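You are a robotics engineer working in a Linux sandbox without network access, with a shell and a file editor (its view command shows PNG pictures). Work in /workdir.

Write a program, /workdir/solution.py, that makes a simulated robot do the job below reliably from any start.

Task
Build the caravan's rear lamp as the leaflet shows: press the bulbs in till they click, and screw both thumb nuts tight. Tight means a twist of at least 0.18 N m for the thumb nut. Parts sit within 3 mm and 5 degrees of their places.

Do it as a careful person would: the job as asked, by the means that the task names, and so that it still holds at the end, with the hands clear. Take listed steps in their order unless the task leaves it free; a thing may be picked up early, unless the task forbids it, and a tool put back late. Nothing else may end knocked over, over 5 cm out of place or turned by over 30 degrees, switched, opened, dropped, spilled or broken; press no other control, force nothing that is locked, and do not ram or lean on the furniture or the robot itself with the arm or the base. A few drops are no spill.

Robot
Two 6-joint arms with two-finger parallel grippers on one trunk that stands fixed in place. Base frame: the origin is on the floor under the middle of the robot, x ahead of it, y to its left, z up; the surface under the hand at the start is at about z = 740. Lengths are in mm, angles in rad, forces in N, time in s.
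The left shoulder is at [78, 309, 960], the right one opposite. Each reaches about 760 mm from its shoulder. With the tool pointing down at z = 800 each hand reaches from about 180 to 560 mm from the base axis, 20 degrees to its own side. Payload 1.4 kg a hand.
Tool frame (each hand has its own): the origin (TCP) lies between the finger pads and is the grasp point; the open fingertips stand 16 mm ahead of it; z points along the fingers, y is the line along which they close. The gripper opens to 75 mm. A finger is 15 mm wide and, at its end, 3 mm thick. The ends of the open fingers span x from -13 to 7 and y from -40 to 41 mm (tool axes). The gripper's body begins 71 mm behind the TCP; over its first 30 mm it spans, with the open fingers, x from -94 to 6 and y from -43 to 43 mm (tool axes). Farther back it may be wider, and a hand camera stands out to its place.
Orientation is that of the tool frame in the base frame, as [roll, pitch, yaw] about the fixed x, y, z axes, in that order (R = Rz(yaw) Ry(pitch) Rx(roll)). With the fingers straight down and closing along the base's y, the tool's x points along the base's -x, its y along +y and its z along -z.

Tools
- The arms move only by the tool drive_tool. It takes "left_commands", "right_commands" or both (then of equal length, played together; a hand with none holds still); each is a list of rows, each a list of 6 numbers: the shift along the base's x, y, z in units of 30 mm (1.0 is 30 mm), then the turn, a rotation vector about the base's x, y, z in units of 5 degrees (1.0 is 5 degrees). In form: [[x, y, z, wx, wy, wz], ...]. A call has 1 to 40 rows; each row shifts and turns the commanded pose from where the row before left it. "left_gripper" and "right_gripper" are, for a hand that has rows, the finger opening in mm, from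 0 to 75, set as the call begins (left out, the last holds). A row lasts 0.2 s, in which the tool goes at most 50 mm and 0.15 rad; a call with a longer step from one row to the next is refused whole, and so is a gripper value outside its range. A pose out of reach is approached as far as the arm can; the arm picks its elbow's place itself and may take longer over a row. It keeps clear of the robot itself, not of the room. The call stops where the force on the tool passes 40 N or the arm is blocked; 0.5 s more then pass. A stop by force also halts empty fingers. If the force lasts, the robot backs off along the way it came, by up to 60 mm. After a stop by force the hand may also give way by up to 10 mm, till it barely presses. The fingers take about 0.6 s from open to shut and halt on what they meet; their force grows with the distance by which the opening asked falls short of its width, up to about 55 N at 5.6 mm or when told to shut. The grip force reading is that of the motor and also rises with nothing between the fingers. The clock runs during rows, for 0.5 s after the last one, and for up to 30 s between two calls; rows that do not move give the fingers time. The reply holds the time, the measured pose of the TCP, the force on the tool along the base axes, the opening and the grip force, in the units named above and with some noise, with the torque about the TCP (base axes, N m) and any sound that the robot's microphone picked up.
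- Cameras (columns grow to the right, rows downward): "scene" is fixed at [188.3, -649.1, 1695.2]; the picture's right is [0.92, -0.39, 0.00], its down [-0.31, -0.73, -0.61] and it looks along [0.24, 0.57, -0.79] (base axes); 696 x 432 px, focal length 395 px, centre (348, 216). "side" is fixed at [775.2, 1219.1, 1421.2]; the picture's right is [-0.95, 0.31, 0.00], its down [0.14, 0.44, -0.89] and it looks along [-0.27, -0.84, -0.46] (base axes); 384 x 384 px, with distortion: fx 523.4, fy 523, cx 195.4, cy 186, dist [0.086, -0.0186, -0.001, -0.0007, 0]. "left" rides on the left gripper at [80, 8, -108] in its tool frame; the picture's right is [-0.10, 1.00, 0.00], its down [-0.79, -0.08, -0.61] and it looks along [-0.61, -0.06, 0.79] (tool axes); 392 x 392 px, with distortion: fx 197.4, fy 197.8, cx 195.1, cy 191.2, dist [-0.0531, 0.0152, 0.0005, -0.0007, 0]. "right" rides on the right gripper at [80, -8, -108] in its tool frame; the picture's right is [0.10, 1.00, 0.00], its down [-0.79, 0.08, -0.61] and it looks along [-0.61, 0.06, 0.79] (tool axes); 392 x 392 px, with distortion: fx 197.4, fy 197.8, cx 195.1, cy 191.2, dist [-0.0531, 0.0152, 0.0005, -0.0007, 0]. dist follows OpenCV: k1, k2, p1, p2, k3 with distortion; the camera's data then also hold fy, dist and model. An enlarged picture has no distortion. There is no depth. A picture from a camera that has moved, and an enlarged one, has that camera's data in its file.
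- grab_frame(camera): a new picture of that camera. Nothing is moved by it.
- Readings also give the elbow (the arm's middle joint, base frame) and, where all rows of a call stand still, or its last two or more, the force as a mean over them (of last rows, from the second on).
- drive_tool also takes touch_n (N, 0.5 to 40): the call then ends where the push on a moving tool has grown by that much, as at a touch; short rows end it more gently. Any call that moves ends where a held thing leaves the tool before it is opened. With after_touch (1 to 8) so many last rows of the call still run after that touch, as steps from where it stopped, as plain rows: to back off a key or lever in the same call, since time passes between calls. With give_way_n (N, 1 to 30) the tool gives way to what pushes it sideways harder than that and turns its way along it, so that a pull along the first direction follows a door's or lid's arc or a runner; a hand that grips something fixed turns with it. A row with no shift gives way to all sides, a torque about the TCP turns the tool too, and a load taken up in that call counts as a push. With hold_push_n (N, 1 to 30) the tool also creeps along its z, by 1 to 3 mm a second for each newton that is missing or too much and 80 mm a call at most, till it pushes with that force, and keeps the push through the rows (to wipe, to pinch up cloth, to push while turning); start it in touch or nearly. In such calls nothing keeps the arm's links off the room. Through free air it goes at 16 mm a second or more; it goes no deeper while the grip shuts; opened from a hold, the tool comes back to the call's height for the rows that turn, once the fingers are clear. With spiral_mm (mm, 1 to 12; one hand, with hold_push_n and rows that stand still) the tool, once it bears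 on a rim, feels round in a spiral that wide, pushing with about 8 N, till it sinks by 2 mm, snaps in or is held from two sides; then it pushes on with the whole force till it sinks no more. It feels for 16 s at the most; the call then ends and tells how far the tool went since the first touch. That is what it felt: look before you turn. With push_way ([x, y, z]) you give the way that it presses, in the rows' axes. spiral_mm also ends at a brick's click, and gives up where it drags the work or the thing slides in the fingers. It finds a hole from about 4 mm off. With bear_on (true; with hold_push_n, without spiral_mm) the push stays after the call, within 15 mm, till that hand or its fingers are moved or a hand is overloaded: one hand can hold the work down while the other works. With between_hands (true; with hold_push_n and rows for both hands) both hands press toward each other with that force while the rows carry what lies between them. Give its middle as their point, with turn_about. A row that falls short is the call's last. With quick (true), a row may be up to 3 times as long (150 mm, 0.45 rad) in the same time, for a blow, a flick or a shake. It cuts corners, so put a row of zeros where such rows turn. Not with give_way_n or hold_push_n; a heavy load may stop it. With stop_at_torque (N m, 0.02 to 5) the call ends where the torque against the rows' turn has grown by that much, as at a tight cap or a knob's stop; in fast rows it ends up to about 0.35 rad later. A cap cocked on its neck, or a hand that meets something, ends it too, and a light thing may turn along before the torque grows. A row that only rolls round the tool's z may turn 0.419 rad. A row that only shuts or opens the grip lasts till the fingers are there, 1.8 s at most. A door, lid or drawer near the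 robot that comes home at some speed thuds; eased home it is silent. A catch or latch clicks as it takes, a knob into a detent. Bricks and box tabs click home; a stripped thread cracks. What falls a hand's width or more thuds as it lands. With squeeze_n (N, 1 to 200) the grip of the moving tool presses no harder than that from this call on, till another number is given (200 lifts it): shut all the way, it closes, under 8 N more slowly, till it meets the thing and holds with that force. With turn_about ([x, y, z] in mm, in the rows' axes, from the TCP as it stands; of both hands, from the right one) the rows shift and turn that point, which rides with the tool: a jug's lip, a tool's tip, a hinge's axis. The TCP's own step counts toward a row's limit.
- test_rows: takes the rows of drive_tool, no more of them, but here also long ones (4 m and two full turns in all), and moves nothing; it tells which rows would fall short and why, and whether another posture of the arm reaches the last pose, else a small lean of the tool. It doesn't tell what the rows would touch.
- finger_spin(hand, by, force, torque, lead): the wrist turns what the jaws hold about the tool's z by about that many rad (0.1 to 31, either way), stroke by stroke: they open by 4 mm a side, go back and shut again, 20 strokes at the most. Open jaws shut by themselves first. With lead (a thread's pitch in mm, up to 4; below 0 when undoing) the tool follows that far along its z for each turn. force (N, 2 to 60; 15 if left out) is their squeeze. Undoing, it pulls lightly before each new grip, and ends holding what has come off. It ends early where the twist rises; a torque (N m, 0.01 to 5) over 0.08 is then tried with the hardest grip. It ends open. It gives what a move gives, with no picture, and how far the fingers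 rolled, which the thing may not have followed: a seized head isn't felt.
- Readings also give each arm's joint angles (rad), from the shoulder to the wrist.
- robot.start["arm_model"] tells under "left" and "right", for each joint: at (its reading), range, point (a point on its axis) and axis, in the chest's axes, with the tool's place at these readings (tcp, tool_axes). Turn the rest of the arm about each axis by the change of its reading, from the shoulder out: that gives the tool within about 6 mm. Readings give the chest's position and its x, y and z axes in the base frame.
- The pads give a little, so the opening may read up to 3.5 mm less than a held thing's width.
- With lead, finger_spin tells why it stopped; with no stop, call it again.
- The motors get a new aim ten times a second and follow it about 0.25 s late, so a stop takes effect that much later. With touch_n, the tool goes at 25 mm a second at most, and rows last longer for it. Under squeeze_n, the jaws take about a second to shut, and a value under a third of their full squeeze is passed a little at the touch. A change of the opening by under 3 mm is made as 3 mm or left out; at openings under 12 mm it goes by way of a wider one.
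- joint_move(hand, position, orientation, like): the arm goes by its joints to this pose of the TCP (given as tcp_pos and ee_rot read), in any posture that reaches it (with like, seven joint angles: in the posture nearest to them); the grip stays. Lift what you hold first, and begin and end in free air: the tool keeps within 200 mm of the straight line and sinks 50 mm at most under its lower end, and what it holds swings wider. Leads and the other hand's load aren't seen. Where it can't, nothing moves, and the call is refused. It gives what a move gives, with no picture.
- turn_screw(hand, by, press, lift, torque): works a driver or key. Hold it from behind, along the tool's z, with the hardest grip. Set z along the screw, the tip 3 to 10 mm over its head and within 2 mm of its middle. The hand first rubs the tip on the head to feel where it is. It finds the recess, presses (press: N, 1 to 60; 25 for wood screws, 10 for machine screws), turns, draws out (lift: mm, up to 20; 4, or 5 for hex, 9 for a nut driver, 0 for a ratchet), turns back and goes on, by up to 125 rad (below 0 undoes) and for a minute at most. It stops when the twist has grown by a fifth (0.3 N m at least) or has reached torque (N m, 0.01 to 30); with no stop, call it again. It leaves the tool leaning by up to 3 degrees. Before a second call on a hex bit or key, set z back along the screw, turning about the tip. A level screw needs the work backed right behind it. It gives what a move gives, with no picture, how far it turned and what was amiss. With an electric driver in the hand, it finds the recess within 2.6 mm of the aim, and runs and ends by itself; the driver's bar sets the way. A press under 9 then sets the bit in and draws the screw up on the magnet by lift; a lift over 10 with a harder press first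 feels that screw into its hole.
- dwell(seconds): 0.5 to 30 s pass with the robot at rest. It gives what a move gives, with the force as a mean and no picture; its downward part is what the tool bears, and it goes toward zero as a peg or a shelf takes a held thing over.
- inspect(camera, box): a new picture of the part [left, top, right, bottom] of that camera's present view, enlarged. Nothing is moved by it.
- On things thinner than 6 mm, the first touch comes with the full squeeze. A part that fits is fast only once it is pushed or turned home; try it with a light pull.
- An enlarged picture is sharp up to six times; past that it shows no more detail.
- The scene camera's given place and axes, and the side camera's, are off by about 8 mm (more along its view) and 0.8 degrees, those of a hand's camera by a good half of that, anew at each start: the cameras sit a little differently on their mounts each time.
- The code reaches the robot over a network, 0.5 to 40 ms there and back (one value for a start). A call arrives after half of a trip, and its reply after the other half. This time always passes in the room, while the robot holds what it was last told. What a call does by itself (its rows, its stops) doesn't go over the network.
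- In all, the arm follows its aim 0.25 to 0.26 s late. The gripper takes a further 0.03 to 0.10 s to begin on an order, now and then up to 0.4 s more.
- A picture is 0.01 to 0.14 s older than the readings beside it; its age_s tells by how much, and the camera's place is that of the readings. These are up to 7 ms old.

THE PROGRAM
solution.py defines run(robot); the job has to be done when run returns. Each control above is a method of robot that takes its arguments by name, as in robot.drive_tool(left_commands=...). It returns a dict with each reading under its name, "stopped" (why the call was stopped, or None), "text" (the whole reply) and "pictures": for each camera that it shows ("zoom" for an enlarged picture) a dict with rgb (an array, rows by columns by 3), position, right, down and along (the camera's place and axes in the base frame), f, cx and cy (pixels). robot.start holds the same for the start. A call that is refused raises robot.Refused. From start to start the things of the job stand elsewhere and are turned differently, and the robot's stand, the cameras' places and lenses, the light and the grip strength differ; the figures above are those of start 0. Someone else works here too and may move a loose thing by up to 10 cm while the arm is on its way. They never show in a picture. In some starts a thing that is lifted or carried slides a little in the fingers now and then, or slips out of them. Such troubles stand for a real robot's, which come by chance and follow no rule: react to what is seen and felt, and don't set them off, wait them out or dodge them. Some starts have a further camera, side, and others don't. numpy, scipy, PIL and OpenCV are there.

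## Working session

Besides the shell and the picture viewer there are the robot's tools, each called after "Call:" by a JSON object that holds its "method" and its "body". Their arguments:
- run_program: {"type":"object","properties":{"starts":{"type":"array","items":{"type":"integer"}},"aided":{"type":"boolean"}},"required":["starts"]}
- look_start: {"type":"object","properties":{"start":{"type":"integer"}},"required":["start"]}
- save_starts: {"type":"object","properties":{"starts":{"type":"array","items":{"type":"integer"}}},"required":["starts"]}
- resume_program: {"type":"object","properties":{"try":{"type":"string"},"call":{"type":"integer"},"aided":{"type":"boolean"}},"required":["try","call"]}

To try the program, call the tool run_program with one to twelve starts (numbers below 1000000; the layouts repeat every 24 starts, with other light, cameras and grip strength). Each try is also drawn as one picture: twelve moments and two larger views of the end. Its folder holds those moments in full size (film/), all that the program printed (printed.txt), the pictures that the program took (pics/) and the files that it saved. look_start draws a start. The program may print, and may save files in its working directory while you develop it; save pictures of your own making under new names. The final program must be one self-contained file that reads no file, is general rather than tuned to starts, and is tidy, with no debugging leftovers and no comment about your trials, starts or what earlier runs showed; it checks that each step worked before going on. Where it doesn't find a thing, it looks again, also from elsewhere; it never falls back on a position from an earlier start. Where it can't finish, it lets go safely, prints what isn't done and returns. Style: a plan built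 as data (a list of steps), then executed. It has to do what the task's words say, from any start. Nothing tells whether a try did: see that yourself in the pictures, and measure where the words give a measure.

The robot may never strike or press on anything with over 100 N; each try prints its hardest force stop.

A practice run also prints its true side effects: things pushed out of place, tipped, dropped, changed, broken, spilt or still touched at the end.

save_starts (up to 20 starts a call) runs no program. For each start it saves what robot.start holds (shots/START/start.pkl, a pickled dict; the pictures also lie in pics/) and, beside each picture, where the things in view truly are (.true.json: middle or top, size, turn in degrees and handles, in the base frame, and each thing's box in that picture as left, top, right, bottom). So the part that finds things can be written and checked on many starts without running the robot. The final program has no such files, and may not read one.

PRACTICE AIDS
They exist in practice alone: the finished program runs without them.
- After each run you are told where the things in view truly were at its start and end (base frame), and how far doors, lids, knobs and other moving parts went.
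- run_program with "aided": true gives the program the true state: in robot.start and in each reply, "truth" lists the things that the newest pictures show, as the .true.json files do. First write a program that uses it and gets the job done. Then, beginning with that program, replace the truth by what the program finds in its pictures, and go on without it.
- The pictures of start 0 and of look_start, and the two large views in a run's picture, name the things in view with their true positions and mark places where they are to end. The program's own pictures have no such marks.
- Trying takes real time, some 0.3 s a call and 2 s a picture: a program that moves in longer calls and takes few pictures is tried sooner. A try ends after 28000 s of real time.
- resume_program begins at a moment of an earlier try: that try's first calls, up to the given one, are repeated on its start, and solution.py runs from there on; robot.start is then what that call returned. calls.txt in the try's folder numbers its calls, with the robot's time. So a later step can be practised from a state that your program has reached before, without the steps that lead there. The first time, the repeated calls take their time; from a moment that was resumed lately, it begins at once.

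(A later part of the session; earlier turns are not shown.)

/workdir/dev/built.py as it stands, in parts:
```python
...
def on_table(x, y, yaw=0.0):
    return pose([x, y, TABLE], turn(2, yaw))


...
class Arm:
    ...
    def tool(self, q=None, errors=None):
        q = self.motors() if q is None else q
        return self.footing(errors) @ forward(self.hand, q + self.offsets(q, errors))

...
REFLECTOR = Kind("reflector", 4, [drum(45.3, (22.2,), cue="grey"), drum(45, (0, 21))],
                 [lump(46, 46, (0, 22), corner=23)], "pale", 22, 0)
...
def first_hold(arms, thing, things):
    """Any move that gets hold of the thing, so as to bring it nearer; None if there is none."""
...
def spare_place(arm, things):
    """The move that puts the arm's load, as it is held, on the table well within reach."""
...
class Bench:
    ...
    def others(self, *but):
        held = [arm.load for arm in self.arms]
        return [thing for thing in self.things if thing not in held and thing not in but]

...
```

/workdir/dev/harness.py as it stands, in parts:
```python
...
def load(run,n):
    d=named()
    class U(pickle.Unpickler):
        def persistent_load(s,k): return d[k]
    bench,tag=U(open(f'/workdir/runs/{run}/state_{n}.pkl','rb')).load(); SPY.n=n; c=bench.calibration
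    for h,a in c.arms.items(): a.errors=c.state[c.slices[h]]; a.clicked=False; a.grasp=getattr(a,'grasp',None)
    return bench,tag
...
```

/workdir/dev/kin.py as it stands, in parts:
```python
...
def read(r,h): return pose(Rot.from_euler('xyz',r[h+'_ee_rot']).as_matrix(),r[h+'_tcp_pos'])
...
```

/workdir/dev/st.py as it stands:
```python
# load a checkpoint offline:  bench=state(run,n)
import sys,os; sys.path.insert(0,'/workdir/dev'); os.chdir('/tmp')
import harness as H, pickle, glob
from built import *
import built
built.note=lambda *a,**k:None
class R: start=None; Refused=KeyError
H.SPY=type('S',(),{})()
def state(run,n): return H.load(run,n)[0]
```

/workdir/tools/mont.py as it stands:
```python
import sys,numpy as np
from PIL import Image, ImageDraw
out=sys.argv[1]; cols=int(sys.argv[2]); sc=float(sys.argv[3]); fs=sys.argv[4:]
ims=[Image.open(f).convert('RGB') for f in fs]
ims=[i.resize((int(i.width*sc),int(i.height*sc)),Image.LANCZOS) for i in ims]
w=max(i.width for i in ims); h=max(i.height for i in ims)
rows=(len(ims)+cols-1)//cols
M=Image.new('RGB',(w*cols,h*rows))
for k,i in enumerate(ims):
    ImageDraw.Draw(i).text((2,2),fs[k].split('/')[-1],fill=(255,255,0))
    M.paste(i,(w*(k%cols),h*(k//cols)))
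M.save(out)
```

```bash
cd /workdir && P="move|shove|gripped|TROUBLE|set down|look |survey|load |SLID|CHECKP|travel|INSERT|STOPPED|reached"; tools/lg 053_start38 "$P" 150 | awk '/CHECKPOINT 5/{p=1} p' | head -28; echo; tools/lg 053_start44 "$P" 150 | awk '/CHECKPOINT 14/{p=1} p' | head -48
```

```text
#282 412s CHECKPOINT 5
#282 412s travel 4 9.50 [39.5 50. ]
#285 418s look reflector (0, array([-5.4,  0.7,  0. ]))
#285 418s travel 1 3.00 [50.  19.1]
#286 420s shove [ 782.  -373.3  740. ] 1.22 [ 0.1  1.7  0.5 -0.3  0.4 -0.9] [-21.3 -56.1   0. ]
#292 435s shoved [3.4 8.4 2.6]
#296 438s look reflector (0, array([1.5, 3.5, 0. ]))
#296 438s move reflector [ 764.7 -419.3  740. ] 1.04 right False 58 57.00 False
#296 438s travel 1 7.90 [46.8 46.6]
#299 442s look reflector (0, array([-2. ,  0.6,  0. ]))
#305 454s reached [-1.8  0.6 -4.9]
#306 456s gripped 45.10 22.40
#309 458s load reflector 0.16 28 [ 0.  -0.6 -0.   0.6 -0.   0.4] 0.01 1.00
#309 458s travel 9 -9.50 [ 41.9 -31.7]
#311 466s load reflector 0.39 27 [ 0.1  0.2 -0.1  0.  -0.   0. ] 0.39 0.64
#313 474s set down [35.5  4.3 59.5]
#313 474s TROUBLE reflector 4 over its socket the reflector does not come down on the table
#315 477s travel 9 -16.12 [ 1.7 -7.4]
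#317 483s load reflector 0.17 28 [ 0.   1.3 -0.  -1.6  0.  -1.4] 0.09 0.69
#318 488s STOPPED stopped in row 21 (right hand): the force on the tool passed its limit at 48 N (the readings are from after the stop); the commanded
#318 488s TROUBLE reflector 4 over its socket stopped in row 21 (right hand): the force on the tool passed its limit at 48 N (the readings are from af
#320 490s travel 9 -17.42 [19.1 32.4]
#321 493s STOPPED stopped in row 10 (right hand): the force on the tool passed its limit at 56 N (the readings are from after the stop); the commanded
#321 493s TROUBLE reflector 4 over its socket stopped in row 10 (right hand): the force on the tool passed its limit at 56 N (the readings are from af
#323 496s travel 4 0.40 [ 5.9 10. ]
#326 506s load reflector 0.28 29 [ 0.  -0.8 -0.   0.8 -0.   0.6] 0.05 0.22
#328 511s set down [ 2.  11.1 22.8]
#328 511s TROUBLE reflector 4 over its socket the reflector does not come down on the table

#746 1117s CHECKPOINT 14
#746 1117s move orange lens [ 562.4 -504.2  740. ] 2.58 right False 75 24.00 24.00
#746 1117s travel 3 3.00 [39.7 22.5]
#749 1126s look orange lens (0, array([ 4.5, -2.2,  0. ]))
#755 1138s reached [-0.6  1.9 -3. ]
#756 1140s gripped 55.60 21.30
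#759 1143s load orange lens 0.70 172 [ 0.5  0.3 -0.3  0.9 -0.  -0. ] 0.39 0.83
#759 1143s travel 1 2.75 [50. 38.]
#761 1147s load orange lens 0.64 172 [-0.   0.2  0.   0.  -0.  -0. ] 0.71 0.81
#763 1151s set down [-0.8  0.1 -3. ]
#767 1155s move orange lens [ 373.6 -186.6  740. ] 2.33 left True 75 28.00 28.00
#767 1155s travel 1 2.36 [22.8 50. ]
#768 1159s travel 1 0.34 [50.  24.5]
#771 1166s look orange lens (0, array([-0.9,  0.5,  0. ]))
#775 1174s reached [ 0.9 -0.6  1.5]
#776 1176s gripped 55.60 21.70
#779 1178s load orange lens 0.84 157 [ 0.2  0.2 -0.2 -0.4 -0.1  0.3] 0.66 0.89
#779 1178s travel 4 3.00 [44.9 33. ]
#782 1183s load orange lens 0.17 156 [-0.3  2.5  0.1 -2.8 -0.1 -1.5] 0.10 0.31
#796 1209s INSERT 0 [ 0.6 -0.7 18.2] 27 [-3.2, 2.1, 13.0] [-11.8  63.3  27.6 -35.6 -46.5  -7.4]
#799 1210s load orange lens 0.14 156 [ 0.  -0.2 -0.  -0.4  0.   0.2] 0.13 0.39
#813 1236s INSERT 1 [ 0.4 -0.8 18. ] 27 [-1.6, 2.2, 12.5] [  1.3  53.3  49.2 -55.7  -4.4   9.6]
#816 1238s load orange lens 0.15 154 [-0.  -0.9  0.  -0.4  0.   0.2] 0.12 0.37
#830 1263s INSERT 1 [ 0.  -2.4 17.9] 27 [-2.9, 2.2, 13.2] [ -2.6  58.9  38.6 -43.6 -22.   13.3]
#833 1265s load orange lens 0.14 156 [-0.  -0.4  0.  -0.4  0.   0.2] 0.13 0.36
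#847 1290s INSERT 1 [ 0.5 -1.1 17.9] 27 [-1.0, 1.9, 13.6] [ -2.1  56.6  42.3 -48.7 -21.5   2.3]
#850 1292s load orange lens 0.15 154 [-0.  -0.4  0.  -0.3  0.   0.3] 0.13 0.35
#862 1313s INSERT 1 [ 0.2 -2.3 17.9] 27 [-0.6, 1.0, 13.9] [ -1.1  59.9  37.  -42.1 -15.   10.2]
#865 1314s load orange lens 0.16 154 [ 0.1 -1.5 -0.1  0.5  0.1  0.7] 0.13 0.35
#879 1340s INSERT 1 [ 0.4 -0.8 17.7] 27 [-1.4, 2.1, 13.4] [  3.1  58.7  41.1 -47.3  -0.9  11.8]
#882 1341s load orange lens 0.16 152 [ 0.1 -1.5 -0.   0.3  0.   0.6] 0.12 0.32
#896 1366s INSERT 1 [ 0.1 -2.6 17.3] 27 [-1.6, 2.5, 14.1] [ -2.1  55.2  42.6 -47.8 -20.9   2. ]
#899 1370s TROUBLE orange lens over bulb 1 the orange lens does not go into its seat
#901 1372s travel 4 3.00 [28.6 40. ]
#903 1378s load orange lens 0.17 152 [ 0.1 -1.3 -0.   0.5  0.1  0.6] 0.13 0.30
#905 1383s set down [28.3 -2.6 30. ]
#905 1383s TROUBLE orange lens over bulb 1 the orange lens does not come down on the table
#907 1386s travel 1 9.28 [47.1 39.3]
#909 1388s load orange lens 0.17 154 [-0.1 -1.6 -0.   1.5 -0.   0.9] 0.13 0.25
#911 1394s set down [29.1  0.1 29.3]
#911 1394s TROUBLE orange lens over bulb 1 the orange lens does not come down on the table
#913 1396s travel 1 2.70 [42.9 38.8]
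#915 1400s load orange lens 0.17 157 [-0.   1.5  0.  -0.1  0.   0.1] 0.14 0.27
#917 1406s set down [12.9  0.7 28.4]
#917 1406s TROUBLE orange lens over bulb 1 the orange lens does not come down on the table
#919 1408s travel 1 9.86 [44.4 39.9]
#921 1412s load orange lens 0.17 154 [-0.4 -0.8  0.3  0.   0.1  0. ] 0.13 0.27
#923 1418s set down [23.9  1.4 28.1]
```

```bash
cd /workdir && python tools/mont.py /tmp/m.png 4 0.9 runs/053_start44/o/0779_load.png runs/053_start44/o/0782_load.png runs/053_start44/o/0903_load.png runs/053_start38/o/0309_load.png; sed -n '/^#780/,/^#782/p' runs/053_start44/calls.log | cut -c1-200 | head; cat > /tmp/t7.py <<'E'
exec(open('/workdir/dev/st.py').read())
b=state('053_start38',282); arm=b.arms[0]
t=[t for t in b.things if t.kind is REFLECTOR and not t.fitted][0]; t.T=on_table(762.7,-418.7)
m=first_hold(b.arms,t,b.things); name,(view,guess,found,hold,tool,screens)=pickle.load(open('/workdir/runs/053_start38/o/0309_load.pkl','rb'))
arm.load,arm.grasp,arm.hold=t,m.grip,hold
print(m.merit,(t.T@m.take)[:3,3], hold[:3,3],(tool@hold)[:3,2])
for i in range(3):
    s=spare_place(arm,b.others()); print(s.merit,s.place[:3,3])
E
python /tmp/t7.py
```

```text
#780 drive_tool {'left_commands': 15}
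left joints allow a turn about the tool's z of: [0.698, -3.491]
#781 drive_tool {'left_commands': 3}
left joints allow a turn about the tool's z of: [0.698, -3.491]
#783 drive_tool {'left_commands': 2}
left joints allow a turn about the tool's z of: [0.698, -3.491]
#784 drive_tool {'left_commands': 9}
left joints allow a turn about the tool's z of: [0.698, -3.491]
#785 drive_tool {'left_commands': 1}
left joints allow a turn about the tool's z of: [0.698, -3.491]
1.1301840853431195 [ 754.8 -418.   764.1] [ 9.4  0.  18.2] [-0. -0.  1.]
-9.000665593888272 [ 424.3 -465.5  740. ]
-9.000581258172337 [355.8 -30.6 740. ]
-9.002690433603002 [328.1  -2.5 740. ]
```

View /tmp/m.png

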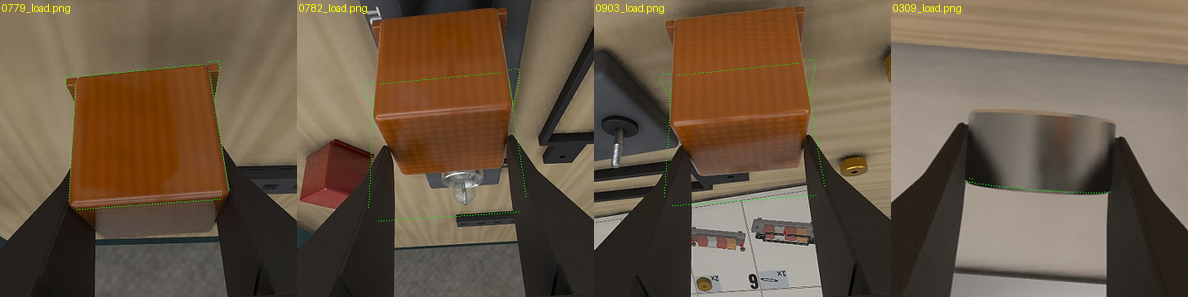

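```bash
cd /workdir && ls && wc -l src/*.py
```

```text
dev
final_candidate.py
pics
runs
shots
solution.py
src
src_bak1
src_bak2
src_bak3
src_bak4
start0
tools
  128 src/a_geometry.py
  224 src/b_vision.py
   26 src/c_shapes.py
  284 src/d_arm.py
   62 src/e_room.py
   84 src/f_kit.py
  169 src/g_finding.py
  239 src/h_grasps.py
  205 src/i_bench.py
  258 src/j_hands.py
  135 src/k_job.py
 1814 total
```

```bash
cd /workdir && cat src/h_grasps.py
```

```text
# ---------------------------------------------------------------- choosing grasps


@dataclass(eq=False)
class Grip:
    """A family of tool poses in a part's frame, which differ in lean and in depth."""
    poses: np.ndarray
    cost: np.ndarray
    spins: np.ndarray    # turns of the part that leave the grip as it is
    least: float         # the opening with the part in the fingers lies between least and most
    most: float
    opening: float
    squeeze: float
    fits: bool = True    # whether the part can be fitted to the lamp from this grip
    margin: float = 1.0  # share of the usual distance that the hand keeps from the table and from its limits


def grip_on(middles, leans, depths, spins, width, opening, squeeze, fits=True):
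    """Middles are poses whose y is the closing line; the part's middle lies depth beyond the TCP."""
    choices = list(itertools.product(middles, leans, depths))
    poses = [middle @ pose(R=leaning(0, lean * DEG)) @ pose([2, 0, -depth]) for middle, lean, depth in choices]
    cost = [abs(lean) / 150 + (depth - min(depths)) / 40 + fits * abs(middle[0, 3]) / 300 for middle, lean, depth in choices]
    return Grip(np.array(poses), np.array(cost), pose(R=turn(2, np.array(spins) * DEG)),
                width - 4.5, width + 3, opening, squeeze, fits)


def stretch_on(kind, points, yaws, askew, tilt, least, opening):
    """Grips by the very fingertips, aslant by up to askew and tilt, for parts at the end of the arm's reach."""
    x, depth, lean, slant, skew, yaw, k = (a.ravel() for a in np.meshgrid(
        (-3, 1, 6), (9, 11.5, 13.5), range(20, 70, 2), range(-tilt, tilt + 1, 8),
        np.linspace(-askew, askew, 5 if askew else 1), yaws, range(len(points))))
    R = turn(2, (yaw + skew) * DEG) @ turn(0, slant * DEG) @ leaning(0, lean * DEG)
    poses = inv(kind.rest) @ pose(np.array(points)[k], R) @ pose(np.c_[x, 0 * x, -depth])
    cost = (skew / 40) ** 2 + (slant / 40) ** 2 + (depth - 9) ** 2 / 20 + (x - 2) ** 2 / 60
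    return Grip(poses, cost / 3, pose()[None], least, opening - 2, opening, 25, False, 0.0)


def reach_across(kind, top, opening):
    """Level grips in which the fingertips just pass the middle of a round part; short of it they would squirt it away."""
    beyond, deep, lean = (a.ravel() for a in np.meshgrid((5, 7, 10), (7, 9, 11), np.arange(30, 61) * DEG))
    corners = np.c_[beyond - deep / np.tan(lean), 0 * lean, top - deep]
    return replace(GRIPS[kind][0], poses=pose(corners, leaning(0, lean)) @ pose([-5, 0, -16]), cost=(21 - beyond - deep) / 20,
                   spins=pose(R=turn(2, np.arange(0, 360, 5) * DEG)), opening=opening, fits=False, margin=0.0)


def middle(x=0.0, z=0.0, yaw=0.0):
    return pose([x, 0, z], turn(2, yaw * DEG))


ROUND, HALF, QUARTERS = range(0, 360, 10), (0, 180), range(0, 360, 90)
LEANS = range(-20, 55, 4)
GRIPS = {
    REFLECTOR: [grip_on([middle(0, 12)], range(-12, 25, 4), (5, 8), ROUND, 46, 64, 25),
                grip_on([middle(0, 12)], range(28, 55, 4), (5, 8, 11), ROUND, 46, 64, 25, fits=False)],
    NUT: [grip_on([middle(0, 11)], LEANS, (7, 10), ROUND, 28, 46, 30)],
    BULB: [grip_on([middle(0, GLASS)], range(-135, 136, 3), (6, 8, 10), ROUND, 25, 43, 30)],
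    FRAME: [grip_on([middle(x, 7) for x in range(-80, 81, 20)], range(-20, 21, 4), (11, 12.5, 14), HALF, 71.5, 75, 55),
            grip_on([pose([149.5, y, z], turn(2, yaw * DEG)) for yaw in (-90, 90) for y in (0, -4, 4) for z in (9, 11)],
                    [*range(-20, 24, 4), *range(24, 55, 2)], (12,), HALF, 57, 73, 55, fits=False)],
    **{kind: [grip_on([middle(0, 38, yaw) for yaw in (0, 90)], LEANS, (0,), HALF, 56, 75, 25)] for kind in LENSES},
}
UPRIGHT = grip_on([middle(0, GLASS)], range(0, 25, 4), (6, 8, 10), ROUND, 25, 43, 35)
BAD = -9.0
SHOVE = 60           # the length of a stroke that shoves a far part nearer


def righting_grip():
    """Grips across a fallen nut, from all sides, in which the pads cover most of its knurl."""
    leans = [quarter + lean for quarter in QUARTERS for lean in (0, 20, *range(37, 54, 2), 70)]
    grip = grip_on([middle(x, z) for x in (-3, 0, 3) for z in (6.5, 12)], leans, (10, 13), ROUND, 28, 46, 30, fits=False)
    knurl = moved(inv(grip.poses), np.outer(np.arange(5, 16), UP))
    cover = ((abs(knurl[..., 0] - FINGERTIPS[0]) < 7.5) & (knurl[..., 2] < FINGERTIPS[2])).mean(1)
    return replace(grip, poses=grip.poses[cover > 0.5], cost=1 - cover[cover > 0.5])


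GRIPS.update(dict.fromkeys(FALLEN_NUTS, [righting_grip()]))


def stretches(kind):
    if kind.righter:
        return []
    if kind is BULB:
        return [stretch_on(kind, [(0, 0, 12.6)], HALF, 48, 32, 18, 36),
                stretch_on(kind, [(-27, 0, 9)], HALF, 36, 32, 9, 28),
                stretch_on(kind, [(-10.5, 0, 11)], (-90, 90), 16, 8, 36, 60)]
    if kind is FRAME:
        return [replace(GRIPS[FRAME][1], margin=0.0)]
    if kind in LENSES:
        return [stretch_on(kind, [(0, 0, 45)], QUARTERS, 20, 8, 50, 75)]
    return [reach_across(kind, *((22, 58) if kind is REFLECTOR else (15, 40)))]


def rate(arm, grip, T, things, lift):
    """For a part at T, the merit of each of the grip's poses at its best spin, and the poses so spun."""
    spun = grip.spins[:, None] @ grip.poses
    tools, merit = T @ spun, np.full(spun.shape[:2], BAD)
    able, slack = (tools[..., 2, 2] < -0.3) & (abs(tools[..., 2, 1]) < 0.85), np.zeros(merit.shape)
    slack[able] = arm.slack(tools[able]) + STRETCH * (1 - grip.margin)
    able = slack > 0.02
    if grip.margin:
        able[able] = arm.slack(raised(tools[able], lift)) > 0
    points = hand_points(arm.hand, grip.opening)
    tips = points[:, 2] > -30
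    able[able] = np.minimum(headroom(tools[able], points[tips]) - 1.2 * grip.margin,
                            headroom(tools[able], points[~tips]) + 3 - 8 * grip.margin) > 0
    if able.any():
        room = np.minimum(clearance(tools[able], points, things, 20.0), headroom(tools[able], points[~tips]) + 6 - 6 * grip.margin)
        merit[able] = np.where(room > 2.5, np.sqrt(abs(room) / 20) + np.sqrt(np.minimum(slack[able], 0.4) / 0.4), BAD)
    best = merit.argmax(0), np.arange(len(grip.poses))
    return merit[best] - grip.cost, spun[best]


@dataclass
class Move:
    """Take a part by the tool pose take (in its frame) and set it down at place, where that pose is put."""
    merit: float
    arm: Arm
    grip: Grip
    take: np.ndarray
    put: np.ndarray = None
    place: np.ndarray = None
    rights: bool = False


def ratings(arms, kind, T, things, lift=25):
    return {(arm, grip): rate(arm, grip, T, things, lift) for arm in arms for grip in GRIPS[kind]}


def best_move(here, there, place):
    moves = []
    for (arm, grip), (merit, puts) in there.items():
        both = np.minimum(here[arm, grip][0], merit) + 0.2 * (here[arm, grip][0] + merit)
        k = both.argmax()
        moves.append(Move(both[k], arm, grip, here[arm, grip][1][k], puts[k], place))
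    return max(moves, key=lambda move: move.merit)


def free_places(kind, things, number):
    """Random places on the table with room for this kind of part."""
    n = 40 * number
    places = pose(np.c_[RANDOM.uniform(260, 620, n), RANDOM.uniform(-480, 480, n), np.full(n, TABLE)],
                  turn(2, RANDOM.uniform(0, 2 * np.pi, n))) @ kind.rest
    return places[clearance(places, outside(kind), things) > 22][:number]


@functools.cache
def outside(kind):
    return skin([block(2 * half[0], 2 * half[1], (at[2] - half[2], at[2] + half[2]), at[:2]) if not corner
                 else drum(2 * corner, (at[2] - half[2], at[2] + half[2]), at[:2]) for at, half, corner in kind.lumps], 14)


def chance_to_right(arms, kind, place, things):
    """The merit of the best grip from which a part lying there could be turned further toward upright."""
    if kind.righter is None:
        return np.inf
    grip = GRIPS[kind][0]
    up = (kind.righter.rest @ grip.spins[:, None] @ grip.poses)[..., 2, :3]
    apt = ((up[..., 2] < -0.64) & (abs(up[..., 1]) < 0.2) & (up[..., 0] < 0.68)).any(0)
    return max(rate(arm, grip, place, things, 25)[0][apt].max() for arm in arms)


def righting_move(arms, thing, things):
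    """The move that turns a fallen part toward upright, or else brings it where that can be done; or None."""
    others, kind, best = [t for t in things if t is not thing], thing.kind, Move(BAD, None, None, None)
    here = ratings(arms, kind, thing.T, others)
    for lies in (kind.righter, kind):
        for place in free_places(lies, others, 50) if lies is kind or chance_to_right(arms, kind, thing.T, others) > -1 else ():
            move = best_move(here, ratings(arms, kind, place, others), place)
            if move.merit > best.merit:
                move.merit, move.rights = min(move.merit, chance_to_right(arms, lies, place, others)), lies is not kind
                best = max(best, move, key=lambda move: move.merit)
            if best.merit > 1.6:
                break
        if best.merit > -1:
            return best
    return None


def next_move(arms, thing, goal, things, lift):
    """The move to the goal, or else the first of two by way of a place on the table; None if there is neither."""
    if thing.kind.righter:
        return righting_move(arms, thing, things)
    others = [t for t in things if t is not thing]
    here = ratings(arms, thing.kind, thing.T, others)
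    there = {key: value for key, value in ratings(arms, thing.kind, goal, others, lift).items() if key[1].fits}
    best = best_move(here, there, goal)
    most, ceiling = best.merit, min(best_move(here, here, None).merit, best_move(there, there, None).merit)
    for tried, place in enumerate(free_places(thing.kind, others, 200)):
        if ceiling < 0 or most > ceiling - (0.6 if tried < 40 else 1.2) and most > 0:
            break
        via = ratings(arms, thing.kind, place, others)
        first = best_move(here, via, place)
        merit = min(first.merit, best_move(via, there, goal).merit) - 0.3
        if merit > most:
            best, most = first, merit
    return best if most > -1 else None


def first_hold(arms, thing, things):
    """Any move that gets hold of the thing, so as to bring it nearer; None if there is none."""
    others, moves = [t for t in things if t is not thing], []
    for grip, arm in itertools.product(GRIPS[thing.kind] + stretches(thing.kind), arms):
        merit, takes = rate(arm, grip, thing.T, others, 25)
        moves.append(Move(merit.max(), arm, grip, takes[merit.argmax()]))
    best = max(moves, key=lambda move: move.merit)
    return best if best.merit > -1 else None


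def shove_stroke(arm, thing, things):
    """For a round part too far to grip: a stroke in which a finger's edge shoves it aslant toward the arm.

    Open and rolled on its side, the hand reaches farthest. Returns the merit, the tool's first pose and its shift."""
    centre, _, radius = thing.kind.lumps[0]
    P = moved(thing.T, centre) * [1, 1, 0] + (TABLE + 7) * UP
    side, skew, lean, roll = (a.ravel() * DEG for a in np.meshgrid((-90, 90), range(6, 31, 3), range(62, 83, 2), (50, 60, 70, 80)))
    sign = np.sign(side)
    heading = np.arctan2(*(P - waist(arm.hand))[1::-1]) + sign * skew
    push = turn(2, heading + side)[..., 0]
    first = pose(P - (radius + 7) * push, leaning(heading, lean) @ turn(2, sign * roll)) @ pose(np.outer(sign, [0, 37.5, 0]) - [5, 0, 6])
    points, others = hand_points(arm.hand, 75), [t for t in things if t is not thing]
    room = [clearance(first, points, [thing]), headroom(first, points[points[:, 2] < -30]) - 4]
    for shift in pose(np.linspace(0, SHOVE, 4)[:, None, None] * push):
        room += [clearance(shift @ first, points, others), clearance(shift @ thing.T, outside(thing.kind), others)]
    room, slack = np.min(room, 0), arm.slack(first) + STRETCH
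    merit = np.where((room > 4) & (slack > 0.03) & (radius > 0), 4 * skew + np.minimum(room, 15) / 50 + np.minimum(slack, 0.2), BAD)
    k = merit.argmax()
    return merit[k], first[k], pose(SHOVE * push[k])


def spare_place(arm, things):
    """The move that puts the arm's load, as it is held, on the table well within reach."""
    held, moves = replace(arm.grasp, poses=inv(arm.hold)[None], cost=np.zeros(1)), []
    for place in free_places(arm.load.kind, things, 600):
        (merit,), (put,) = rate(arm, held, raised(place, 4), things, 25)
        merit -= abs(norm((place[:3, 3] - waist(arm.hand))[:2]) - 400) / 200
        moves.append(Move(merit, arm, arm.grasp, None, put, place))
    return max(moves, key=lambda move: move.merit)
```

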